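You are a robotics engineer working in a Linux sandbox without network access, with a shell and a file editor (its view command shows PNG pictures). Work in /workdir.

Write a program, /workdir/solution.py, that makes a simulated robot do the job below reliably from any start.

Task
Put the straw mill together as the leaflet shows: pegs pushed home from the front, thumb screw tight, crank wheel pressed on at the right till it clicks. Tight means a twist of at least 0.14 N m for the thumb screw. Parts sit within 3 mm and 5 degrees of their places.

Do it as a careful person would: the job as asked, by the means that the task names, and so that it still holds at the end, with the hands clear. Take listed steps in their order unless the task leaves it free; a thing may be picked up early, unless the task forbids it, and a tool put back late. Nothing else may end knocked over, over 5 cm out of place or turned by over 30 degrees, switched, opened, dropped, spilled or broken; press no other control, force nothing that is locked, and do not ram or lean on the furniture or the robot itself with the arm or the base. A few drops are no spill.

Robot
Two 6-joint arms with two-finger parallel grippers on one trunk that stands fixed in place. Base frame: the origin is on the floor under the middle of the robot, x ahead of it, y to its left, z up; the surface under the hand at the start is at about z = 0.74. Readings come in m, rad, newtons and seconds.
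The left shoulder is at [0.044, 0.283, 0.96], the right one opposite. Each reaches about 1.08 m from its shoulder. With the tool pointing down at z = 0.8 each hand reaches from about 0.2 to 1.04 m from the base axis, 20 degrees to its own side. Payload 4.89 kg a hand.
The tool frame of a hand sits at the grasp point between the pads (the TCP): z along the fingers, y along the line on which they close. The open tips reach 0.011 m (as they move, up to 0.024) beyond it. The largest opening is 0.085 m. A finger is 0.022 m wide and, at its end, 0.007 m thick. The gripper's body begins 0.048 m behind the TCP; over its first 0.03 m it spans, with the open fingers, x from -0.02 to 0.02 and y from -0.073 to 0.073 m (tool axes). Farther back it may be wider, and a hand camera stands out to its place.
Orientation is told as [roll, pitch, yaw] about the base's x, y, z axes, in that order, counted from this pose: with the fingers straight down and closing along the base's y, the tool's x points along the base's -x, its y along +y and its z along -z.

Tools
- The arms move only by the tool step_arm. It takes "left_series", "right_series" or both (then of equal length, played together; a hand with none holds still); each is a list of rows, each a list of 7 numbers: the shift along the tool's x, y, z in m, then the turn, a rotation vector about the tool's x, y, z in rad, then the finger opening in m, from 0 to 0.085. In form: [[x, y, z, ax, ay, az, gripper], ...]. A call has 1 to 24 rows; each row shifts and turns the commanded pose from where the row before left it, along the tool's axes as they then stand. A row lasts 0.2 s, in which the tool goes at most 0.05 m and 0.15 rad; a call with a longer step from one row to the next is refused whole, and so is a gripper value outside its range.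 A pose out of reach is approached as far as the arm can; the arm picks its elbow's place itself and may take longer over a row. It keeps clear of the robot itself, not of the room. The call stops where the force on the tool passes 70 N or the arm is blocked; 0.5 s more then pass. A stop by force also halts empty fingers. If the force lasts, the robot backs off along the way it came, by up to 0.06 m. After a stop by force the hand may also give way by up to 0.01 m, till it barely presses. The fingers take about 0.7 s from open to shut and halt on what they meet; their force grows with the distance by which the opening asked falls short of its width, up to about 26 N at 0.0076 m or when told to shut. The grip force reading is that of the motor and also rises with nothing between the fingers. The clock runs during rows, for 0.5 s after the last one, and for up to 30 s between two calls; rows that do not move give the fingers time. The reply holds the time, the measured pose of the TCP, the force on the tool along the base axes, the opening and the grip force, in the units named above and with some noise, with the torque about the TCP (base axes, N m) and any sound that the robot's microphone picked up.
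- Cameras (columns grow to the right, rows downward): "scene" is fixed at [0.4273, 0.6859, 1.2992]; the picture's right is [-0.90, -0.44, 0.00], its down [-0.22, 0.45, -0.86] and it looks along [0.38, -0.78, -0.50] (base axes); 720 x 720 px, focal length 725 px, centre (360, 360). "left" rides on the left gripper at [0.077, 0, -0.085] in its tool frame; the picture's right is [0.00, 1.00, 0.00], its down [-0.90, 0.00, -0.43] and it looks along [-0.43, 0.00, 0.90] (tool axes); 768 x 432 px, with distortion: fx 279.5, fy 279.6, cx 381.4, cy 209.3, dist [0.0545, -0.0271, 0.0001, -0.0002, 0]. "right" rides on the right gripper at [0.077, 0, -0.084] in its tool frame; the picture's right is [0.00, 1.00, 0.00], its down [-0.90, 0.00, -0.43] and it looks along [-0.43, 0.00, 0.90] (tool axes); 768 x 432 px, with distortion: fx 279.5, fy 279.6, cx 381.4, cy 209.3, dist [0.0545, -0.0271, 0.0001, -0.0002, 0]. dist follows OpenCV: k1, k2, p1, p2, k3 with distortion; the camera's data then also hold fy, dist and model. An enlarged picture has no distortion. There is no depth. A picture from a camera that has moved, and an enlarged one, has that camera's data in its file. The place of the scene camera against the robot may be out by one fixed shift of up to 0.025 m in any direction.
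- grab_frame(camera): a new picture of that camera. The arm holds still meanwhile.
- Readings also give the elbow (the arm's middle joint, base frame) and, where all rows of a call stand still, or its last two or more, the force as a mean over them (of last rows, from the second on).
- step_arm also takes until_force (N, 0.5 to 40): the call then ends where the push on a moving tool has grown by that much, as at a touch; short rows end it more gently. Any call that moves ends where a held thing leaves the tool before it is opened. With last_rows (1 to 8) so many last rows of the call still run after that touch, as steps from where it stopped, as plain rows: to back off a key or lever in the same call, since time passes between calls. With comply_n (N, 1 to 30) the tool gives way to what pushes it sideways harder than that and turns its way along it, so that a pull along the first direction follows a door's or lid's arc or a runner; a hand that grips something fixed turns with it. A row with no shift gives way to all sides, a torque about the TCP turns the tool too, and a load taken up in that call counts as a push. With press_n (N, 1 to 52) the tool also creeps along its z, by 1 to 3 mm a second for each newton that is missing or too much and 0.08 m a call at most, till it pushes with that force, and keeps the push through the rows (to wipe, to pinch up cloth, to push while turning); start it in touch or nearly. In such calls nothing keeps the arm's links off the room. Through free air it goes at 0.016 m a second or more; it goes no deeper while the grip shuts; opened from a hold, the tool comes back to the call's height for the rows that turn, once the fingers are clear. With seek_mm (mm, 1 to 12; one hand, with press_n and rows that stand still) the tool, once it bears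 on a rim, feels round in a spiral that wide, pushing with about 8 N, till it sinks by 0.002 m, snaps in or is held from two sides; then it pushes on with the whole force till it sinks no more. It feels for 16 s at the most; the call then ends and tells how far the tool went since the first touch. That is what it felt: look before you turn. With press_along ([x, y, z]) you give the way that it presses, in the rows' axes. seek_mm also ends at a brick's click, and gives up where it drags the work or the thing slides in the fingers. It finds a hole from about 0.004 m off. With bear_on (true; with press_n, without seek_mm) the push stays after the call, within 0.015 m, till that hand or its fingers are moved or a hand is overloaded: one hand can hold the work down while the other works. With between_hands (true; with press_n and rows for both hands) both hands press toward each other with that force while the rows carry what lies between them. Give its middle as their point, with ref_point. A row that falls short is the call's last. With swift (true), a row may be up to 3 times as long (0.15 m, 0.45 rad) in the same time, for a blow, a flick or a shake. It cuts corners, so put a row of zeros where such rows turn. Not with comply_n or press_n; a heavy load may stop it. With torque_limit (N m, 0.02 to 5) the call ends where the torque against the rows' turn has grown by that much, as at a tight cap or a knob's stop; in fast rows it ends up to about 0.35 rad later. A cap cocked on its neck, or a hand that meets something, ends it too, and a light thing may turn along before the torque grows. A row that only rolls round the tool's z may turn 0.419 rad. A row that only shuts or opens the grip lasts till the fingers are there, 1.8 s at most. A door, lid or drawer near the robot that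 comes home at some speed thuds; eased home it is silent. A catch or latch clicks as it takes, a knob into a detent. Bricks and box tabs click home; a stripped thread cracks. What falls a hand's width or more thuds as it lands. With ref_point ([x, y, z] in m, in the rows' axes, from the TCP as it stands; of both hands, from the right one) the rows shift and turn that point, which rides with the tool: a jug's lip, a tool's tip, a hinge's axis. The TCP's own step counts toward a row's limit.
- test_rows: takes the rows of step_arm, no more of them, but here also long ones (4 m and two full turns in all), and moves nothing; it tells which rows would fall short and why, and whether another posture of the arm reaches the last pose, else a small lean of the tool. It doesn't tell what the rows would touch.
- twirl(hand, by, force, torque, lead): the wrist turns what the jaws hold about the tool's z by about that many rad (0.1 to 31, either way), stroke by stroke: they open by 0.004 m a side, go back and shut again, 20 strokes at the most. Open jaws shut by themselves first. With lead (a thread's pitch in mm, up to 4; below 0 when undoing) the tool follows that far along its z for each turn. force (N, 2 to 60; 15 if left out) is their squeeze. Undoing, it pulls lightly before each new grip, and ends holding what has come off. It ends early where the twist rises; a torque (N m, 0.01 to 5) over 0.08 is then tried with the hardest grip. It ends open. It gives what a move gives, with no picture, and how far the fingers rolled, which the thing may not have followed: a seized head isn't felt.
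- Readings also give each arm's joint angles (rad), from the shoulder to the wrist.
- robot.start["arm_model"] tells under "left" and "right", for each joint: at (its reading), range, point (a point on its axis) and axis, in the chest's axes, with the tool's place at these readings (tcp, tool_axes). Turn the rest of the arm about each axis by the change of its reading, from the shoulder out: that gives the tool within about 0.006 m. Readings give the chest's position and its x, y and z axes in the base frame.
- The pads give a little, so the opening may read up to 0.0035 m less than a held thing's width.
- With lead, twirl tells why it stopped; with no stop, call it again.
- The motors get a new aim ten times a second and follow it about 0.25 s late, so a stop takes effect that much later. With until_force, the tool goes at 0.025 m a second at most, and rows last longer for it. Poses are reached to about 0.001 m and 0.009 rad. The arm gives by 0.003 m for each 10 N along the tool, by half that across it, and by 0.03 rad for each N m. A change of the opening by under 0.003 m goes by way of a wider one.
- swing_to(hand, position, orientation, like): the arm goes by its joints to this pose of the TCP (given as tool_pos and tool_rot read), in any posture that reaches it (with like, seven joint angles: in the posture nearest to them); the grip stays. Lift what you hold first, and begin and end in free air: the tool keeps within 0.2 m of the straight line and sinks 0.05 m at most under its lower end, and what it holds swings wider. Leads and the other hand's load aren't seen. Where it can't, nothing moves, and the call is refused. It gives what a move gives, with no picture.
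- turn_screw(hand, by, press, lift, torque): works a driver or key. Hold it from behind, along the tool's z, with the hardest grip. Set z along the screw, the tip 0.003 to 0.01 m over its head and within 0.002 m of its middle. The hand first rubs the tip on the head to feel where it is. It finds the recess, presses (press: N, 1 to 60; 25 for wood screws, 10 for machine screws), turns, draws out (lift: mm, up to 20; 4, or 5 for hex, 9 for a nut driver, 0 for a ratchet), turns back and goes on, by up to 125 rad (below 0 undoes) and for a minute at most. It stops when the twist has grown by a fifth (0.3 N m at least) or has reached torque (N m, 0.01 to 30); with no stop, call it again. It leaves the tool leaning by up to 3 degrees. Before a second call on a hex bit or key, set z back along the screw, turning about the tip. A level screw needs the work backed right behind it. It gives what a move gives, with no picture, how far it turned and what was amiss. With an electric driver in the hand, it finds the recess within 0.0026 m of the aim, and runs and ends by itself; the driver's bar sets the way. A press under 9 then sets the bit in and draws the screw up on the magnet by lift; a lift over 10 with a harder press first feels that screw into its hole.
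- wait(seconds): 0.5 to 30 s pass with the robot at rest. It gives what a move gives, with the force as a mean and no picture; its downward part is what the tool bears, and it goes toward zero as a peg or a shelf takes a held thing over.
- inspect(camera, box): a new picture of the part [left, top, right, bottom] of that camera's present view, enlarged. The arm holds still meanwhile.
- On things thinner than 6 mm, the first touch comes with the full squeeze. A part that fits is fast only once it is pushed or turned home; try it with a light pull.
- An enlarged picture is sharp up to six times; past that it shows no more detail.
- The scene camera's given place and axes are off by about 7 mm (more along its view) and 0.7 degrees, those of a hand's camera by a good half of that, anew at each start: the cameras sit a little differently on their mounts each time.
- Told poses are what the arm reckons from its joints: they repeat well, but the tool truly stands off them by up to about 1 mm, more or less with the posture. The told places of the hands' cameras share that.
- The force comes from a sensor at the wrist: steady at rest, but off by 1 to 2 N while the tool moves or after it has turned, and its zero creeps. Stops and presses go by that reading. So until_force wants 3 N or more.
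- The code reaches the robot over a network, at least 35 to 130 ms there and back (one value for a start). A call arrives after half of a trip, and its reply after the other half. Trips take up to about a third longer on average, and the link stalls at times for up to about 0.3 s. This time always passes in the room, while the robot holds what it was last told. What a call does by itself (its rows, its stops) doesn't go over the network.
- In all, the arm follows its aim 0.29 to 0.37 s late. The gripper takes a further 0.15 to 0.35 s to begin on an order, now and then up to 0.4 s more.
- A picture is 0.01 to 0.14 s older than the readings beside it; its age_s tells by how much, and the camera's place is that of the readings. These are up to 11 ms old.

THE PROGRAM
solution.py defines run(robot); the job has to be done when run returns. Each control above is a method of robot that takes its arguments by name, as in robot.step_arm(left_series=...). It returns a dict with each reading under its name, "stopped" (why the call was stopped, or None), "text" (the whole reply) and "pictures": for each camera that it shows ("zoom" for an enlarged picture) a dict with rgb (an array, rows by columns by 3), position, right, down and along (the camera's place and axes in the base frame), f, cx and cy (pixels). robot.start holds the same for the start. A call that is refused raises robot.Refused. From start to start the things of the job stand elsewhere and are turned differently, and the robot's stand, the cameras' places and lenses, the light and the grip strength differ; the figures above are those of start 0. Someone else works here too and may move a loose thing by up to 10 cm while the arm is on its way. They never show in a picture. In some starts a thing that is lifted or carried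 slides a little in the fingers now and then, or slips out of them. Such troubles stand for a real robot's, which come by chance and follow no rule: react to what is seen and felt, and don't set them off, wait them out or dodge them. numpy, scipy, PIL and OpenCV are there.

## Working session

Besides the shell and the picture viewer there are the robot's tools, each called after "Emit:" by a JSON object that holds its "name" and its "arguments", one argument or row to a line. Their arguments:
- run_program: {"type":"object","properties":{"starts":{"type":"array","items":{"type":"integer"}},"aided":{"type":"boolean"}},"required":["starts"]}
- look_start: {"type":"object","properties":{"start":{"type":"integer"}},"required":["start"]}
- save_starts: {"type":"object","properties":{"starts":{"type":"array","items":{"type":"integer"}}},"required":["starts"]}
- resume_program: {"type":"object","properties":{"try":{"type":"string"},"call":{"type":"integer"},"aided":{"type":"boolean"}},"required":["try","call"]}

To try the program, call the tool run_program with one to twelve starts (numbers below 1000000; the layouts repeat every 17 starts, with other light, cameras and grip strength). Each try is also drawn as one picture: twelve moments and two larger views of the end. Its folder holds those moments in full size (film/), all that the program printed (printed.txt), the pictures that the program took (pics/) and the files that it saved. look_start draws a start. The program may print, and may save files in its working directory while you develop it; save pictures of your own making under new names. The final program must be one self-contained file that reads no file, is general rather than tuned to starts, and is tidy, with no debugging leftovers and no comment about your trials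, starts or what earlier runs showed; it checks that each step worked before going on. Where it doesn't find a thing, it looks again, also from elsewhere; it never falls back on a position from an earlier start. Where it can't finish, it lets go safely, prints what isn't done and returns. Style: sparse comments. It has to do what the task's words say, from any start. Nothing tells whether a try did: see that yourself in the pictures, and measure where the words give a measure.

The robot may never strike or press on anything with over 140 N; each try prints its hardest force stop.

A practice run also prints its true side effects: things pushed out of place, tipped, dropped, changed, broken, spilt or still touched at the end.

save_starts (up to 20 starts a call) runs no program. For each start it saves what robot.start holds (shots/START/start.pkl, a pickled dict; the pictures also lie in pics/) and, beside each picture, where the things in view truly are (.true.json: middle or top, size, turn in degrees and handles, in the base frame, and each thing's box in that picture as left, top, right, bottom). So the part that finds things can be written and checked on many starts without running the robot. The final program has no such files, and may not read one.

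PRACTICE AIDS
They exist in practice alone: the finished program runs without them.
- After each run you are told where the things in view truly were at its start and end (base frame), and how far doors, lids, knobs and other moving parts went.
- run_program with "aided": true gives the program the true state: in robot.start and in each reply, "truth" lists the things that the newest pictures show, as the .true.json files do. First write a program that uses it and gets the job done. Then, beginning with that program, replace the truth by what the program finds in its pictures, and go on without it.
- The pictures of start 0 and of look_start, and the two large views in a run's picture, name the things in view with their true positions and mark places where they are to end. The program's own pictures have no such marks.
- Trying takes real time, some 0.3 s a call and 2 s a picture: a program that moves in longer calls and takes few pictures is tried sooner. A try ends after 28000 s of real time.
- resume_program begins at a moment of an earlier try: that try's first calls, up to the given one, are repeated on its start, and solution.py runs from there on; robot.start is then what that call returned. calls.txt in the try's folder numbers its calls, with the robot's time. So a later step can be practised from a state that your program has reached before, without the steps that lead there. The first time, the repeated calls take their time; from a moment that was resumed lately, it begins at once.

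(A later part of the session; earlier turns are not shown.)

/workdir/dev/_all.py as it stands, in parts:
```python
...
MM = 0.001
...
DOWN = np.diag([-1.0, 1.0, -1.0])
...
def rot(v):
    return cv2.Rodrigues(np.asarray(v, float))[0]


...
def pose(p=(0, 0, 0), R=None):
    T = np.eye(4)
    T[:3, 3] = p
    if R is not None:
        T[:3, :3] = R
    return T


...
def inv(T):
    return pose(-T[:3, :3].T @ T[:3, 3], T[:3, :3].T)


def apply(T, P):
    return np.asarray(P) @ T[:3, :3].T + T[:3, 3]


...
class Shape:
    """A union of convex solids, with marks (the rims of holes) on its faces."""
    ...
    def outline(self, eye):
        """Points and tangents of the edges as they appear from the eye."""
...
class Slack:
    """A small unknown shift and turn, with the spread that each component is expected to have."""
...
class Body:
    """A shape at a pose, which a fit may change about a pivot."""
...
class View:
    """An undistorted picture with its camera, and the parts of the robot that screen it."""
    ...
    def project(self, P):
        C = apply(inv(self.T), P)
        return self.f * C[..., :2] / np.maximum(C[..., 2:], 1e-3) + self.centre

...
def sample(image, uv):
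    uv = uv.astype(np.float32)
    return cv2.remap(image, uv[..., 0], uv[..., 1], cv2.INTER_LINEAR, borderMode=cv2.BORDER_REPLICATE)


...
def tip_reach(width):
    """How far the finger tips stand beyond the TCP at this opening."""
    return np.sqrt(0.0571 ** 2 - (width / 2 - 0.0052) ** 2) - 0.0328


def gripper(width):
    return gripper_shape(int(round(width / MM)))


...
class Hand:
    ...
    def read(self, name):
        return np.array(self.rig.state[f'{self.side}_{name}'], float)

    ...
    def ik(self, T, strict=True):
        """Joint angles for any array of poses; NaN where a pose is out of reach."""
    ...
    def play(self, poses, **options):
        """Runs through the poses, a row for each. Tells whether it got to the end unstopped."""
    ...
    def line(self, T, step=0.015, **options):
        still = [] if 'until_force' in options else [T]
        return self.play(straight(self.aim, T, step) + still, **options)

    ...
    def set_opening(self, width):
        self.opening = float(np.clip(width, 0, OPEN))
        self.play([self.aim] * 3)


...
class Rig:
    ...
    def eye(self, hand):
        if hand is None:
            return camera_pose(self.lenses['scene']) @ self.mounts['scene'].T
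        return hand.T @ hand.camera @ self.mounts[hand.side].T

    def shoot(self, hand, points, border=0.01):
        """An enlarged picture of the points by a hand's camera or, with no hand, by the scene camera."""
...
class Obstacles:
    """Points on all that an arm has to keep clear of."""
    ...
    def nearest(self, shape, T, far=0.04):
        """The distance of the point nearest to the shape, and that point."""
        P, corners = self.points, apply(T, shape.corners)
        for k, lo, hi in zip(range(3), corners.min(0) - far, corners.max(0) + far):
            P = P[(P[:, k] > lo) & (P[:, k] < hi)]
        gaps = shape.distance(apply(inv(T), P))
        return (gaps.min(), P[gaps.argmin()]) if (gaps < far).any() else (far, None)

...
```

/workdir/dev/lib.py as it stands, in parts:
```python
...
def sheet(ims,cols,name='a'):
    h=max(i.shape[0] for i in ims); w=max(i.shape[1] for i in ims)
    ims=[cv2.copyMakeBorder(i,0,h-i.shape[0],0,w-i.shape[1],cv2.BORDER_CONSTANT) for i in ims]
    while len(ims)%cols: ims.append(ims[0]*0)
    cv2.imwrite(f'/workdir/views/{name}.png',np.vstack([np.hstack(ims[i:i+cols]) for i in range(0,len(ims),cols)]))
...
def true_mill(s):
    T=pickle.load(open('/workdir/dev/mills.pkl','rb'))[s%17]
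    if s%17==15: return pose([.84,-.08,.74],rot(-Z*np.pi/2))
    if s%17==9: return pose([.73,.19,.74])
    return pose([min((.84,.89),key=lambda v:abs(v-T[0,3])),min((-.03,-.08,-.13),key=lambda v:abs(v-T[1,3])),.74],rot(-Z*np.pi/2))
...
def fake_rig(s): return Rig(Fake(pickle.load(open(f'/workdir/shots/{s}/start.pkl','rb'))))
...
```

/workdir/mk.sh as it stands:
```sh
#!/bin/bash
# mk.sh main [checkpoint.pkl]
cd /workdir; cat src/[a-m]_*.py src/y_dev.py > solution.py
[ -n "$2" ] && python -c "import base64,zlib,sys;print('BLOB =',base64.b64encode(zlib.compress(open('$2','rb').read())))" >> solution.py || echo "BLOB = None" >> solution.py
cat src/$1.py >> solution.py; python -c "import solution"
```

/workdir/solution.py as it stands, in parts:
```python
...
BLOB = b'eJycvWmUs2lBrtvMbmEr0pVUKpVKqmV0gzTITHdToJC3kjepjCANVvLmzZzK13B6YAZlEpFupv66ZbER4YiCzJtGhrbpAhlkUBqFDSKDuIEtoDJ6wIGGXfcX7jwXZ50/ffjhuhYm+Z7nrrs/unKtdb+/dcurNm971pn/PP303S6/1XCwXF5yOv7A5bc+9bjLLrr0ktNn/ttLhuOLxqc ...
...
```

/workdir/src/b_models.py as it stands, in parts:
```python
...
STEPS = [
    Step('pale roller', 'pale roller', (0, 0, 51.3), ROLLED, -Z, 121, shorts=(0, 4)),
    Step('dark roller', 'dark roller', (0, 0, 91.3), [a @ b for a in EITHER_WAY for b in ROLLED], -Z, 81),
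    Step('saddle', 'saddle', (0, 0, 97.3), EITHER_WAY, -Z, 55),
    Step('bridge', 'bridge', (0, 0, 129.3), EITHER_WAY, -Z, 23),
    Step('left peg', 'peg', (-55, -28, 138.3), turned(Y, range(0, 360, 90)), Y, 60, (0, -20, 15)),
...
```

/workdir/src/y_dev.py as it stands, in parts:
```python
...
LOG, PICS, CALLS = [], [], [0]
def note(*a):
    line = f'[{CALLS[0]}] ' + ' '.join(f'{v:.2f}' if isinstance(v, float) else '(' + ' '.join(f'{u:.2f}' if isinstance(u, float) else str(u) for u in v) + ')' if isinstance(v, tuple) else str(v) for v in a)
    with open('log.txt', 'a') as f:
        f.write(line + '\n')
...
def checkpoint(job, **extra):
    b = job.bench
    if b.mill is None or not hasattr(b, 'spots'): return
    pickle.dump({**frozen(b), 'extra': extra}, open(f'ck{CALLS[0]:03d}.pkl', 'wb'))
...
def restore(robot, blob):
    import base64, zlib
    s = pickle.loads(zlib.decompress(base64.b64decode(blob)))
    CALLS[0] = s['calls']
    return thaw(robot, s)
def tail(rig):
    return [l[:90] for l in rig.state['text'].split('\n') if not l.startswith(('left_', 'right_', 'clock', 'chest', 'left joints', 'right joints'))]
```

View /workdir/runs/016_start5/film.png

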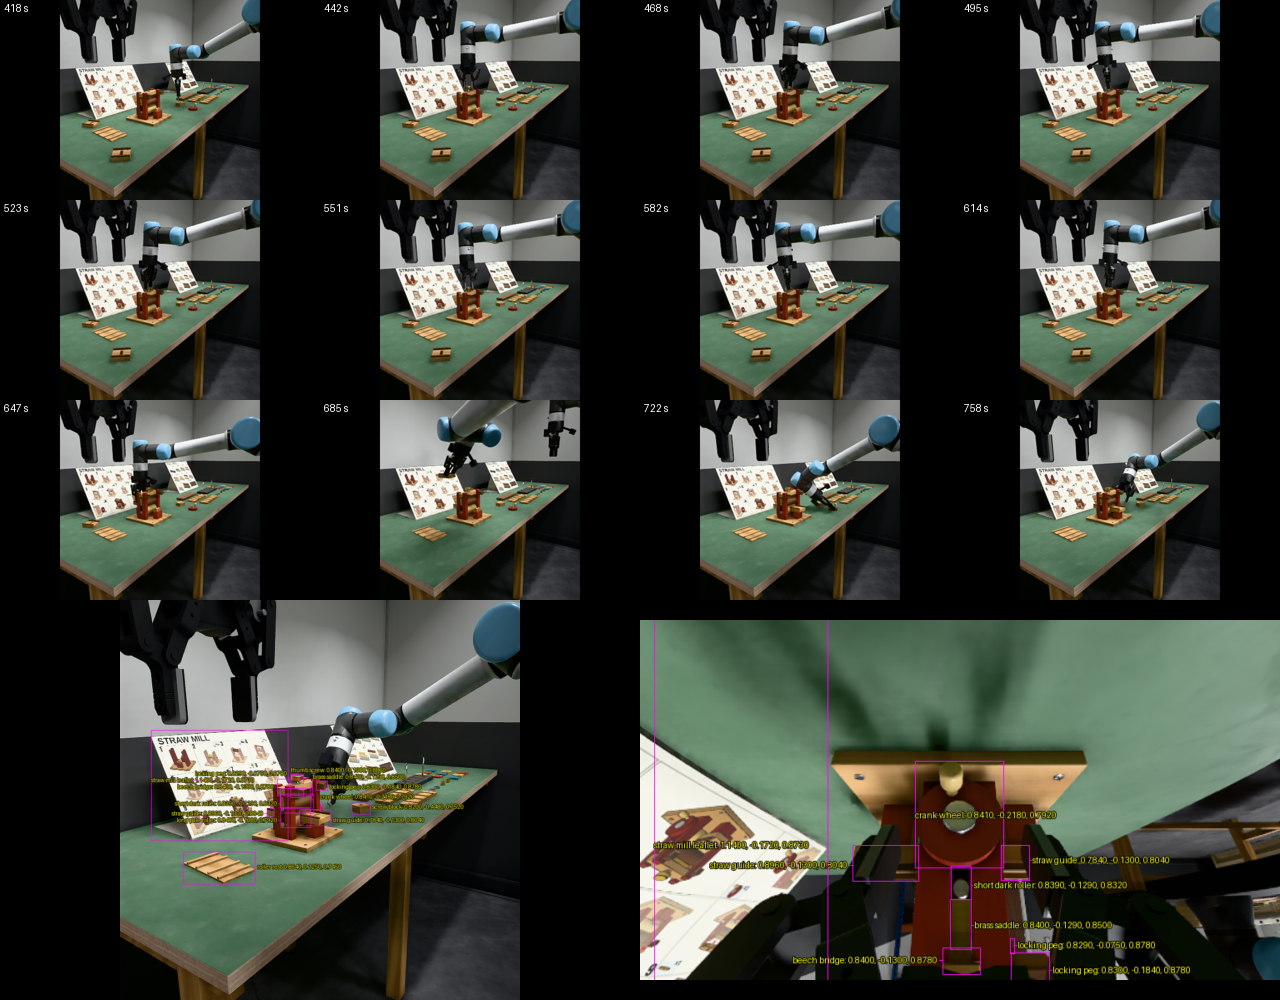

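```bash
cd /workdir; grep -h "heard" runs/*/replies.txt | sort | uniq -c; python -c "
import json
d=json.load(open('shots/0/pics/000_scene.true.json')); print(d.keys())
for k,v in d.items():
    if k=='things':
        for t in v: print({a:b for a,b in t.items() if a!='box'})
    else: print(k,str(v)[:1500])
"; grep -A22 '^\[339\]' runs/016_start5/replies.txt | cut -c1-200; python - <<'E'
import pickle
s=pickle.load(open('/workdir/runs/016_start5/ck347.pkl','rb')); print(list(s['state'].keys())); print(s['state'].get('heard'))
E
```

```text
      1 heard: snap
      2 heard: thud
dict_keys(['time_s', 'things'])
time_s 0.0
{'name': 'long pale roller', 'centre': [0.915, 0.178, 0.765], 'size': [0.04, 0.04, 0.147], 'yaw': 81.0, 'tilt': 90, 'foot_top_z': [0.745, 0.785]}
{'name': 'short dark roller', 'centre': [0.995, 0.167, 0.765], 'size': [0.04, 0.04, 0.128], 'yaw': 71.0, 'tilt': 90, 'foot_top_z': [0.745, 0.785]}
{'name': 'brass saddle', 'centre': [0.795, 0.348, 0.753], 'size': [0.126, 0.022, 0.026], 'yaw': 6.0, 'tilt': 0, 'foot_top_z': [0.74, 0.765]}
{'name': 'beech bridge', 'centre': [0.97, -0.178, 0.749], 'size': [0.136, 0.032, 0.018], 'yaw': -105.0, 'tilt': 0, 'foot_top_z': [0.74, 0.758]}
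{'name': 'locking peg', 'centre': [0.748, -0.169, 0.749], 'size': [0.018, 0.084, 0.018], 'yaw': -120.0, 'tilt': 0, 'foot_top_z': [0.74, 0.758]}
{'name': 'straw guide', 'centre': [0.673, 0.018, 0.75], 'size': [0.054, 0.06, 0.021], 'yaw': 63.0, 'tilt': 0, 'foot_top_z': [0.74, 0.761]}
{'name': 'locking peg', 'centre': [0.748, -0.262, 0.749], 'size': [0.018, 0.084, 0.018], 'yaw': -79.0, 'tilt': 0, 'foot_top_z': [0.74, 0.758]}
{'name': 'straw guide', 'centre': [0.708, 0.216, 0.75], 'size': [0.054, 0.06, 0.021], 'yaw': 54.0, 'tilt': 0, 'foot_top_z': [0.74, 0.761]}
{'name': 'thumb screw', 'centre': [0.854, -0.309, 0.762], 'size': [0.032, 0.032, 0.044], 'yaw': 88.0, 'tilt': 0, 'foot_top_z': [0.74, 0.784]}
{'name': 'crank wheel', 'centre': [0.745, -0.356, 0.76], 'size': [0.056, 0.056, 0.04], 'yaw': 71.0, 'tilt': 0, 'foot_top_z': [0.74, 0.78]}
{'name': 'screw block', 'centre': [0.82, -0.35, 0.752], 'size': [0.044, 0.044, 0.024], 'yaw': -90.0, 'tilt': 0, 'foot_top_z': [0.74, 0.764]}
[339] step_arm {'right_series': 6, 'until_force': 6}
clock: 740.2
left_tool_pos: [0.4997, 0.4199, 1.0791]
left_tool_rot: [0.002, 0.002, 0.001]
left_ft_force: [-0.2, 0.1, 0.7]
left_moment: [0.0, 0.0, 0.0]
left_width: 0.0631
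left_gripper_force: 0.0
left_joint angles: [-0.309, -0.162, 0.0, 1.881, 1.719, 1.573, -0.307]
left_elbow: [-0.0032, 0.3918, 1.379]
right_tool_pos: [0.8405, -0.2208, 0.8062]
right_tool_rot: [0.01, -0.649, 1.567]
right_ft_force: [0.7, -2.7, 3.0]
right_moment: [-0.04, 0.01, -0.11]
right_width: 0.054
right_gripper_force: 35.8
right_joint angles: [-0.105, 0.927, 0.0, 1.201, 2.04, 0.927, -1.703]
right_elbow: [0.3991, -0.4479, 1.2151]
right joints allow a turn about the tool's z of: [4.712, -1.222]
chest position: [-0.0002, 0.0, 0.96]
chest axes: [[1.0, 0.0, 0.0001], [0.0, 1.0, 0.0], [-0.0001, 0.0, 1.0]]
heard: snap

['stopped', 'text', 'clock', 'left_tool_pos', 'left_tool_rot', 'left_ft_force', 'left_moment', 'left_width', 'left_gripper_force', 'left_joint angles', 'left_elbow', 'right_tool_pos', 'right_tool_rot', 'right_ft_force', 'right_moment', 'right_width', 'right_gripper_force', 'right_joint angles', 'right_elbow', 'chest position', 'chest axes', 'arm_model', "left joints allow a turn about the tool's z of", "right joints allow a turn about the tool's z of", '1.38 times; it has an f, cx and cy of its own', '1.00 times; it has an f, cx and cy of its own', '3.71 times; it has an f, cx and cy of its own', '1.67 times; it has an f, cx and cy of its own', '1.64 times; it has an f, cx and cy of its own', '1.68 times; it has an f, cx and cy of its own', '1.63 times; it has an f, cx and cy of its own', '1.62 times; it has an f, cx and cy of its own', '1.61 times; it has an f, cx and cy of its own', '1.55 times; it has an f, cx and cy of its own', '1.69 times; it has an f, cx and cy of its own', 'left_mean force', 'right_mean force', '1.58 times; it has an f, cx and cy of its own', '1.15 times; it has an f, cx and cy of its own', '0.92 times; it has an f, cx and cy of its own', '5.22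 times; it has an f, cx and cy of its own', '5.26 times; it has an f, cx and cy of its own', 'stopped in row 24 (right hand)', '1.83 times; it has an f, cx and cy of its own', '5.41 times; it has an f, cx and cy of its own', '1.90 times; it has an f, cx and cy of its own', '1.50 times; it has an f, cx and cy of its own', '1.05 times; it has an f, cx and cy of its own', '5.50 times; it has an f, cx and cy of its own', '1.01 times; it has an f, cx and cy of its own', '5.45 times; it has an f, cx and cy of its own', 'stopped in row 16 (left hand)', '5.62 times; it has an f, cx and cy of its own', '0.93 times; it has an f, cx and cy of its own', '5.54 times; it has an f, cx and cy of its own', 'stopped in row 8 (right hand)', 'stopped in row 19 (right hand)', '1.71 times; it has an f, cx and cy of its own', '5.58 times; it has an f, cx and cy of its own', '1.70 times; it has an f, cx and cy of its own', '1.32 times; it has an f, cx and cy of its own', '5.18 times; it has an f, cx and cy of its own', 'stopped in row 9 (right hand)', '1.33 times; it has an f, cx and cy of its own', '2.88 times; it has an f, cx and cy of its own', '2.47 times; it has an f, cx and cy of its own', '1.59 times; it has an f, cx and cy of its own', '4.86 times; it has an f, cx and cy of its own', 'stopped in row 5 (right hand)', '3.14 times; it has an f, cx and cy of its own', '5.76 times; it has an f, cx and cy of its own', '2.89 times; it has an f, cx and cy of its own', '5.29 times; it has an f, cx and cy of its own', '1.56 times; it has an f, cx and cy of its own', '5.85 times; it has an f, cx and cy of its own', '3.06 times; it has an f, cx and cy of its own', '6.00 times; it has an f, cx and cy of its own', '4.46 times; it has an f, cx and cy of its own', '3.49 times; it has an f, cx and cy of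 its own', '1.72 times; it has an f, cx and cy of its own', '1.75 times; it has an f, cx and cy of its own', 'stopped in row 7 (right hand)', '1.79 times; it has an f, cx and cy of its own', '2.10 times; it has an f, cx and cy of its own', '2.12 times; it has an f, cx and cy of its own', '2.11 times; it has an f, cx and cy of its own', 'stopped in row 6 (right hand)', 'stopped in row 3 (right hand)', 'stopped in row 4 (right hand)', '2.72 times; it has an f, cx and cy of its own', '2.49 times; it has an f, cx and cy of its own', '1.45 times; it has an f, cx and cy of its own', '5.95 times; it has an f, cx and cy of its own', '1.96 times; it has an f, cx and cy of its own', '3.70 times; it has an f, cx and cy of its own', '3.44 times; it has an f, cx and cy of its own', '1.74 times; it has an f, cx and cy of its own', '5.67 times; it has an f, cx and cy of its own', 'stopped in row 6 (left hand)', '2.53 times; it has an f, cx and cy of its own', '5.71 times; it has an f, cx and cy of its own', '2.75 times; it has an f, cx and cy of its own', '2.16 times; it has an f, cx and cy of its own', '1.22 times; it has an f, cx and cy of its own', '1.24 times; it has an f, cx and cy of its own', 'heard', 'stopped in row 11 (right hand)', 'stopped in row 20 (right hand)', '1.80 times; it has an f, cx and cy of its own']
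snap
```

```bash
cd /workdir/dev; cat > q1.py <<'E'
from lib import *
s=8; rig=fake_rig(s); M=true_mill(s); h=rig.hands[0]
print(h.shoulder,h.upper,h.fore,h.wrist,h.length,h.offset)
fx=[Body('mill',M)]+[Body(st.kind,M@(pose(-.007*Z) if st.kind=='screw' else np.eye(4))@st.goals[len(st.goals)//2 if 'roller' in st.kind else 0]) for st in STEPS[:7]]
ob=Obstacles(fx,np.zeros((0,3)))
G=M@STEPS[7].goals[0]
def best(width,x0,zs,shifts):
  for z in zs:   # height of the tip's middle above the guide's foot
    row=[]
    for shift in shifts:
        res=None
        for lean in np.arange(0,45,.5):
            R=rot(X*np.radians(lean))@rot(Z*-np.pi/2)@DOWN
            T=G@pose(np.array([x0,shift,z])*MM,R)@pose(-Z*tip_reach(width*MM))
            q=h.ik(pose(.012*Z)@T,strict=False)
            if q[2]>0.25:
                g,p=ob.nearest(gripper((width+8)*MM),T); res=f'{shift}: {lean:.1f} gap {g*1000:.1f} {apply(inv(M),p)*1000//1} {apply(inv(T),p)*1000//1} q5 {q[5]:.1f}'; break
        row.append(res)
    print(width,z,*row,sep='\n   ')
best(54,0,(9,13,19),(10,20,26,30))
best(5.4,24.3,(17,23),(0,10,20,26))
E
python q1.py
```

```text
[ 0.06 -0.42  0.96] 0.42501209884157304 0.39198799444857224 0.100012 0.24201242 0.13401189
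54
   9
   10: 16.0 gap -11.9 [  4.  -8. 167.] [ -42.    4. -101.] q5 -2.9
   20: 18.5 gap -11.7 [ -1.  -3. 167.] [ -42.   -1. -105.] q5 -2.9
   26: 20.0 gap -11.8 [ -3.  -2. 168.] [ -43.   -3. -108.] q5 -2.9
   30: 21.0 gap -11.9 [  4.   5. 156.] [-42.   4. -97.] q5 -2.9
54
   13
   10: 16.0 gap -11.9 [ -7.  -7. 167.] [-43.  -7. -97.] q5 -2.9
   20: 18.5 gap -11.9 [  1.  -3. 168.] [ -43.    1. -102.] q5 -2.9
   26: 20.0 gap -11.7 [  0.   0. 168.] [ -43.   -1. -104.] q5 -2.9
   30: 21.0 gap -11.9 [  1.   2. 167.] [ -43.    1. -105.] q5 -2.9
54
   19
   10: 16.0 gap -8.6 [ -4.  -9. 168.] [-46.  -4. -93.] q5 -2.9
   20: 18.5 gap -11.0 [  0.   0. 168.] [-42.  -1. -96.] q5 -2.9
   26: 20.0 gap -12.0 [ -1.   2. 167.] [-43.  -1. -97.] q5 -2.9
   30: 21.0 gap -11.8 [  3.   4. 167.] [-42.   3. -98.] q5 -2.9
5.4
   17
   0: 11.5 gap -6.3 [ 46.  28. 152.] [-12.  21. -62.] q5 -2.9
   10: 13.5 gap -4.2 [ 11.  -9. 168.] [-50. -13. -89.] q5 -2.9
   20: 15.5 gap -6.3 [ 14.   0. 168.] [-48. -10. -91.] q5 -2.9
   26: 17.0 gap -7.1 [ 13.   5. 168.] [-45. -11. -92.] q5 -2.9
5.4
   23
   0: 11.5 gap -5.1 [ 46.  28. 152.] [-13.  21. -56.] q5 -2.9
   10: 13.5 gap 0.9 [  7. -13. 168.] [-55. -17. -84.] q5 -2.9
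   20: 16.0 gap -1.8 [ 14.  -3. 168.] [-51. -10. -86.] q5 -2.9
   26: 17.5 gap -3.3 [ 14.   0. 168.] [-51. -10. -88.] q5 -2.9
```

```bash
cd /workdir; ls runs/002_start9 runs/004_start2 runs/005_start0 runs/006_start4 | tr '\n' ' '; ls runs/002_start9/pics runs/004_start2/pics runs/005_start0/pics runs/006_start4/pics| grep png | tr '\n' ' '; cat dev/g1.py | head -30
```

```text
runs/002_start9: pics  runs/004_start2: calls.txt film film.png pics printed.txt solution.py  runs/005_start0: calls.txt film film.png pics printed.txt probe1.pkl solution.py  runs/006_start4: calls.txt film film.png pics printed.txt probe2.pkl solution.py 000_left.png 000_right.png 000_scene.png 000_left.png 000_right.png 000_scene.png 001_zoom.png 002_zoom.png 003_zoom.png 004_zoom.png 005_zoom.png 006_zoom.png 007_zoom.png 008_zoom.png 000_left.png 000_right.png 000_scene.png 002_right.png 003_zoom.png 006_zoom.png 008_zoom.png 012_zoom.png 016_zoom.png 019_zoom.png 023_zoom.png 026_zoom.png 030_zoom.png 033_zoom.png 037_zoom.png 041_zoom.png 045_zoom.png 049_zoom.png 053_zoom.png 057_zoom.png 061_zoom.png 068_zoom.png 069_zoom.png 070_zoom.png 072_zoom.png 075_zoom.png 077_zoom.png 080_zoom.png 084_zoom.png 086_zoom.png 090_zoom.png 094_zoom.png 097_zoom.png 101_zoom.png 105_zoom.png 000_left.png 000_right.png 000_scene.png 005_zoom.png 009_zoom.png 012_zoom.png 016_zoom.png 019_zoom.png 021_zoom.png 058_zoom.png 059_zoom.png from lib import *
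log=pickle.load(open('/workdir/runs/006_start4/probe2.pkl','rb'))
ims=[]
for i,(T,w,p,q) in enumerate(log):
    v=View(p,Slack(0,0)); k=2.2 if i<5 else 1.1
    a,b=np.meshgrid((np.arange(528)-264)/k,(np.arange(528)-440)/k)
    P=a[...,None]*(Y if i<4 else X)+b[...,None]*Z
    im=sample(v.rgb,v.project(apply(T,P*MM)))[:,:,::-1]; im=(255*(im/255).clip(0,1)**.5).astype(np.uint8).copy()
    st=20 if i<5 else 40
    for g in range(-400,400,st):
        cv2.line(im,(int(264+g*k),0),(int(264+g*k),528),(0,160,0) if g else (0,0,255),1); cv2.line(im,(0,int(440+g*k)),(528,int(440+g*k)),(0,160,0) if g else (0,0,255),1)
        cv2.putText(im,str(g),(0,int(440+g*k)),0,.35,(255,0,0))
    ims.append(im); print(w)
sheet(ims,3)
```

```bash
cd /workdir/dev; cat > g2.py <<'E'
from lib import *
log=pickle.load(open('/workdir/runs/006_start4/probe2.pkl','rb'))
ims=[]
for i in (1,4):
    T,w,p,q=log[i]
    v=View(p,Slack(0,0)); k=3.2; N=700
    a,b=np.meshgrid((np.arange(N)-N/2)/k,(np.arange(N)-600)/k)
    P=a[...,None]*(Y if i<4 else X)+b[...,None]*Z
    im=sample(v.rgb,v.project(apply(T,P*MM)))[:,:,::-1]; im=(255*(im/255).clip(0,1)**.42).astype(np.uint8).copy()
    for g in range(-400,400,20):
        for g2 in range(-400,400,20): cv2.circle(im,(int(N/2+g*k),int(600+g2*k)),1,(0,200,0) if g else (0,0,255),-1)
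        cv2.putText(im,str(g),(0,int(600+g*k)),0,.35,(255,0,0)); cv2.putText(im,str(g),(int(N/2+g*k),695),0,.35,(255,0,0))
    ims.append(im); print(w,apply(inv(T),v.T[:3,3]))
sheet(ims,2)
E
python g2.py
```

```text
0.0553 [ 0.71 -0.   -0.1 ]
0.0547 [-0.   -0.71 -0.1 ]
```

View /workdir/views/a.png

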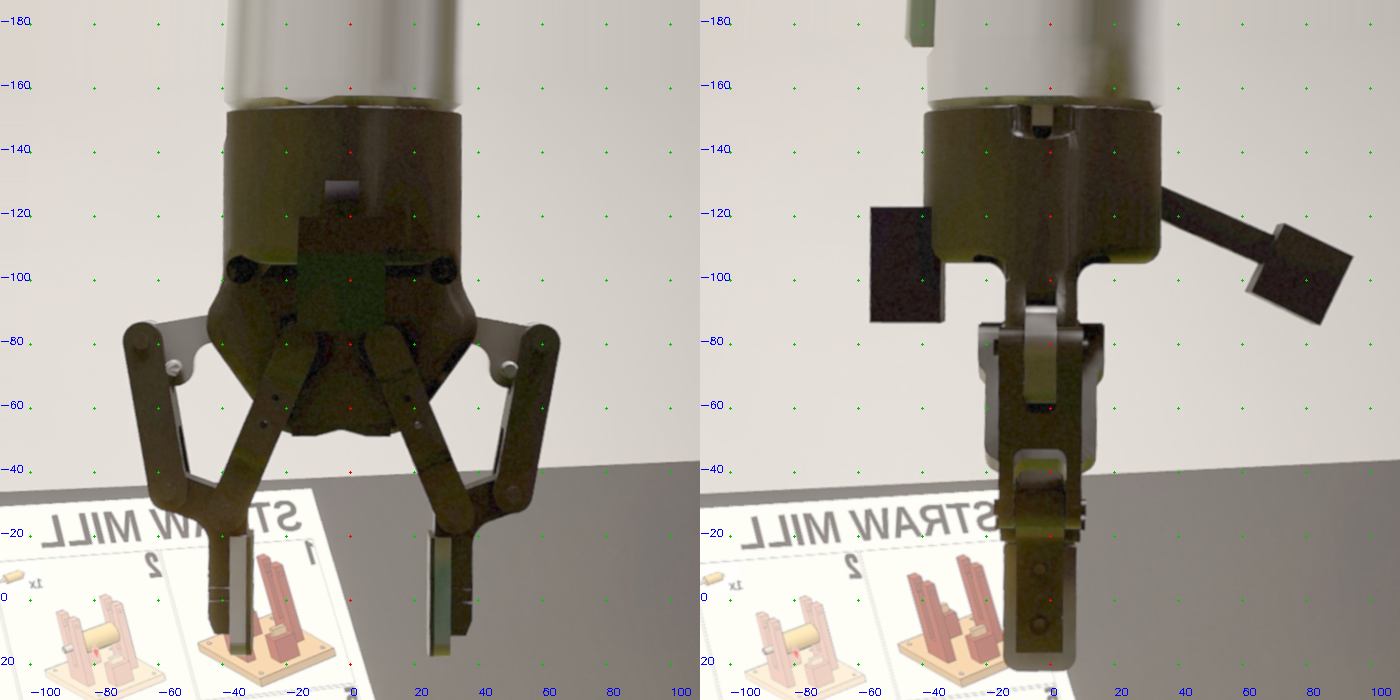

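```bash
cd /workdir; cat > src/probe7.py <<'E'

def run(robot):
    job = restore(robot, BLOB)
    rig, bench = job.rig, job.bench
    hand, left = rig.hands
    log = []
    eye = rig.eye(None)
    for k in range(-3, 5):
        d = eye[:3, 3] - left.T[:3, 3]
        a = np.arctan2(d[1], d[0]) % (np.pi / 2) - np.pi / 2 + k * np.pi / 4
        T = pose([0.62, 0.27, 1.0], rot(Z * a) @ DOWN)
        if np.isnan(left.ik(T)[0]): continue
        left.line(T, 0.03)
        v = rig.shoot(None, apply(left.T, gripper(0.06).corners), 0.0)
        log.append((left.T, left.width, PICS[-1][1], rig.mounts['scene'].x))
    left.line(pose([0.62, 0.27, 1.0], DOWN), 0.03); left.line(left.home, 0.03)
    pickle.dump(log, open('hull.pkl', 'wb'))
    axis = pose((hand.T @ inv(hand.grip))[:3, 3])
    def screwed(T, angle, lead=1.25 * MM):
        return axis @ pose(-Z * lead * angle / (2 * np.pi), rot(-Z * angle)) @ inv(axis) @ T
    total = 0
    for k in range(8):
        T, stroke = hand.aim, 2.6 - hand.q[5] * hand.mirror[1]
        if k == 7: stroke = 2.2
        free = hand.play([screwed(T, a) for a in np.linspace(0, stroke, int(stroke / 0.14) + 2)[1:]], torque_limit=0.1)
        note('stroke', stroke, free, hand.q[5], hand.read('moment') * 100)
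        if k == 7 or not free: break
        hand.set_opening(0.041)
        T = hand.aim
        hand.play([screwed(T, a, 0) for a in np.linspace(0, -5.0, 38)[1:]])
        hand.set_opening(0.019)
    checkpoint(job)
    for k in range(60):
        hand.play([screwed(hand.aim, 0.03 if k < 45 else 0.12)] * 2)
        note('step', float(hand.q[5]), hand.width * 1000, hand.force, hand.read('moment') * 100, tail(rig))
E
./mk.sh probe7 runs/016_start5/ck206.pkl; tail -3 runs/016_start5/calls.txt; sed -n 204,209p runs/016_start5/calls.txt | cut -c1-120
```

```text
345 757.9 s step_arm
346 758.0 s inspect
347 758.1 s inspect
204 433.9 s step_arm
205 439.4 s step_arm
206 441.9 s step_arm
207 446.0 s step_arm
208 450.0 s step_arm
209 451.7 s step_arm
```

Emit:
{"name": "resume_program", "arguments": {
  "try": "016_start5",
  "call": 206
}}

```text
start 5: the program ran to its end; ended at 694 s after 120 calls; force stops 0; side effects: mill screw is still touched; picture: runs/017_start5/film.png
truly, at the start (base frame, m): long pale roller middle [0.824, 0.121, 0.765], turned 89.0 degrees; short dark roller middle [0.904, 0.12, 0.765], turned 79.0 degrees; brass saddle middle [0.704, 0.134, 0.753], turned 27.0 degrees; beech bridge middle [0.93, -0.424, 0.749], turned 115.0 degrees; locking peg middle [0.835, -0.288, 0.749], turned 52.0 degrees; straw guide middle [1.01, 0.108, 0.75], turned -71.0 degrees; locking peg middle [0.698, -0.339, 0.749], turned -96.0 degrees; straw guide middle [0.682, 0.232, 0.75], turned 129.0 degrees; thumb screw middle [0.817, -0.416, 0.762], turned 45.0 degrees; crank wheel middle [0.712, -0.408, 0.76], turned -118.0 degrees; screw block middle [0.82, -0.448, 0.752], turned -111.0 degrees
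truly, at the end (base frame, m): long pale roller middle [0.841, -0.139, 0.792], turned -180.0 degrees; short dark roller middle [0.839, -0.13, 0.832], turned 0.0 degrees; brass saddle middle [0.84, -0.13, 0.85], turned -90.0 degrees; beech bridge middle [0.84, -0.13, 0.878], turned -90.0 degrees; locking peg middle [0.83, -0.185, 0.878], turned -88.0 degrees; straw guide middle [1.01, 0.108, 0.75], turned -71.0 degrees; locking peg middle [0.83, -0.075, 0.878], turned -89.0 degrees; straw guide middle [0.682, 0.232, 0.75], turned 129.0 degrees; thumb screw middle [0.84, -0.13, 0.886], turned -48.0 degrees; crank wheel middle [0.712, -0.408, 0.76], turned -118.0 degrees; straw mill leaflet middle [1.14, -0.172, 0.873], turned -94.0 degrees; roller rest middle [0.864, 0.125, 0.745], turned -97.0 degrees; screw block middle [0.82, -0.448, 0.752], turned -111.0 degrees
```

```bash
cd /workdir; cut -c1-110 runs/017_start5/log.txt; cd dev; cat > g3.py <<'E'
from lib import *
log=pickle.load(open('/workdir/runs/017_start5/hull.pkl','rb'))
ims=[]
for T,w,p,x in log:
    m=Slack(0,0); m.x=x; v=View(p,m); b=Body('g',T,gripper(w)); print(apply(inv(T),v.T[:3,3]))
    im=(255*(p['rgb'][:,:,::-1]/255)**.45).astype(np.uint8).copy()
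    sh=Shape(b.shape.solids,pitch=2.5); P=sh.outline(apply(inv(T),v.T[:3,3]))[0]
    for q in v.project(apply(T,P)): cv2.circle(im,tuple(int(k) for k in q*16),12,(255,255,0),-1,cv2.LINE_AA,4)
    ims.append(im[100:600,110:610])
sheet(ims[:8],4)
E
python g3.py
```

```text
[225] stroke 4.53 True 2.64 [ 37.  21. -11.]
[231] stroke 5.00 True 2.63 [ 58.  40. -13.]
[237] stroke 5.00 True 2.64 [ 72.  32. -13.]
[243] stroke 5.00 True 2.63 [ 63.  50. -14.]
[249] stroke 5.00 True 2.64 [ 57.  35. -11.]
[255] stroke 5.00 True 2.63 [ 56.  31. -14.]
[261] stroke 5.00 True 2.64 [ 61.  13. -10.]
[266] stroke 2.20 True -0.19 [48. 25. -1.]
[267] step -0.15 30.70 [ 1.4 -3.5  4.1] [48. 32.  0.] []
[268] step -0.13 30.70 [ 0.7 -3.9  4.5] [53. 21.  1.] []
[269] step -0.09 30.70 [ 1.3 -4.1  4.4] [54. 30.  0.] []
[270] step -0.07 30.70 [ 1.7 -3.8  4.2] [52. 35. -1.] []
[271] step -0.03 30.70 [ 1.7 -3.4  4.9] [47. 35. -2.] []
[272] step -0.00 30.70 [ 1.5 -4.1  5.1] [55. 34. -1.] []
[273] step 0.03 30.70 [ 2.2 -3.9  4.6] [54. 43. -1.] []
[274] step 0.06 30.70 [ 2.1 -3.7  4.8] [51. 42. -1.] []
[275] step 0.09 30.70 [ 1.6 -3.5  5.4] [51. 37. -1.] []
[276] step 0.12 30.70 [ 1.4 -4.   5.5] [58. 36.  0.] []
[277] step 0.15 30.70 [ 1.5 -3.6  5.2] [50. 36. -2.] []
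[278] step 0.18 30.70 [ 1.4 -4.3  5.3] [63. 35. -2.] []
[279] step 0.21 30.70 [ 2.3 -4.3  5.6] [55. 41. -3.] []
[280] step 0.24 30.70 [ 1.1 -4.   5.2] [54. 29. -2.] []
[281] step 0.27 30.70 [ 1.8 -4.1  5.5] [59. 40. -3.] []
[282] step 0.30 30.70 [ 1.1 -4.2  5.8] [61. 27. -2.] []
[283] step 0.33 30.70 [ 2.3 -3.7  5.4] [53. 44. -3.] []
[284] step 0.37 30.70 [ 2.6 -6.6  5.6] [62. 27.  0.] []
[285] step 0.40 30.70 [ 3.4 -6.4  6.3] [60. 35.  1.] []
[286] step 0.42 30.70 [ 2.9 -5.2  5.8] [69. 52.  3.] []
[287] step 0.46 30.70 [ 3.  -6.8  5.7] [67. 34.  3.] []
[288] step 0.49 30.70 [ 3.6 -6.6  6.5] [64. 42.  5.] []
[289] step 0.52 30.70 [ 3.2 -7.1  7. ] [72. 35.  5.] []
[290] step 0.55 30.70 [ 3.8 -7.6  6.6] [80. 42.  9.] []
[291] step 0.58 30.70 [ 3.1 -7.3  6.3] [59. 30. 10.] []
[292] step 0.61 30.70 [ 1.2 -8.9  6.8] [67. 58. 11.] []
[293] step 0.63 30.70 [ 3.  -8.1  6.5] [74. 48. 14.] []
[294] step 0.67 30.70 [ 3.2 -7.8  6.6] [71. 45. 12.] []
[295] step 0.70 30.70 [ 1.  -9.1  7.3] [66. 42. 16.] []
[296] step 0.73 30.70 [ 3.9 -8.2  7.4] [69. 36. 16.] []
[297] step 0.76 30.70 [ 1.3 -9.3  6.5] [69. 53. 15.] []
[298] step 0.79 30.70 [  0.5 -10.6   6.8] [82. 48. 15.] []
[299] step 0.82 30.70 [ 1.1 -9.9  7.1] [66. 57. 21.] []
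[300] step 0.85 30.70 [ 0.6 -9.9  7.4] [72. 53. 27.] []
[301] step 0.87 30.70 [  1.  -11.1   9.7] [79. 55. 31.] []
[302] step 0.91 30.70 [  0.6 -11.3   8.2] [91. 42. 39.] []
[303] step 0.94 30.70 [  0.7 -10.7  10.6] [72. 48. 40.] []
[304] step 0.96 30.70 [  0.8 -10.1  10.3] [76. 52. 48.] []
[305] step 1.00 30.70 [ 1.2 -9.2 10. ] [57. 58. 32.] []
[306] step 1.03 30.70 [  0.2 -10.5   9.2] [83. 56. 31.] []
[307] step 1.06 30.70 [  0.5 -11.   10. ] [88. 50. 24.] []
[308] step 1.09 30.70 [-0.8 -9.5  9.7] [86. 52. 24.] []
[309] step 1.12 30.70 [ 0.5 -9.4  9.1] [91. 63. 18.] []
[310] step 1.15 30.70 [  0.8 -11.   10.5] [85. 58. 20.] []
[311] step 1.18 30.70 [-0.5 -9.1 10.4] [79. 57. 26.] []
[312] step 1.29 30.70 [  0.5 -10.3   9.8] [90. 67. 48.] []
[313] step 1.42 30.70 [-0.3 -8.3 13.7] [86. 70. 16.] []
[314] step 1.54 30.40 [-2.  -9.  13.1] [89. 67. 29.] []
[315] step 1.66 30.70 [-2.  -8.7 12.4] [102.  62.  22.] []
[316] step 1.78 30.40 [-0.3 -8.5 14.2] [113.  64.  14.] []
[317] step 1.90 30.40 [-0.5 -9.6 14. ] [109.  71.  34.] []
[318] step 2.02 30.40 [ 0.7 -7.7 13.8] [116.  49.  14.] []
[319] step 2.13 30.40 [-0.2 -7.4 15.1] [118.  66.  17.] []
[320] step 2.25 30.40 [ 2.8 -7.2 15.8] [123.  63.  21.] []
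[321] step 2.37 30.40 [-0.3 -6.2 16.2] [119.  56.   5.] []
[322] step 2.48 30.00 [ 0.5 -7.2 15.7] [121.  55.  24.] []
[323] step 2.60 30.40 [ 2.5 -6.6 17.3] [112.  57.  14.] []
[324] step 2.72 30.40 [ 1.  -8.2 16.4] [128.  48.   7.] []
[325] step 2.84 30.40 [ 5.2 -6.5 17.1] [121.  58.  29.] []
[326] step 2.96 30.40 [ 3.1 -7.  16.2] [116.  49.   7.] []
[ 0.04 -0.51 -0.07]
[ 0.36 -0.36 -0.07]
[ 0.51 -0.   -0.07]
[ 0.36  0.36 -0.07]
[ 0.    0.51 -0.07]
[-0.36  0.36 -0.07]
[-0.51 -0.   -0.07]
```

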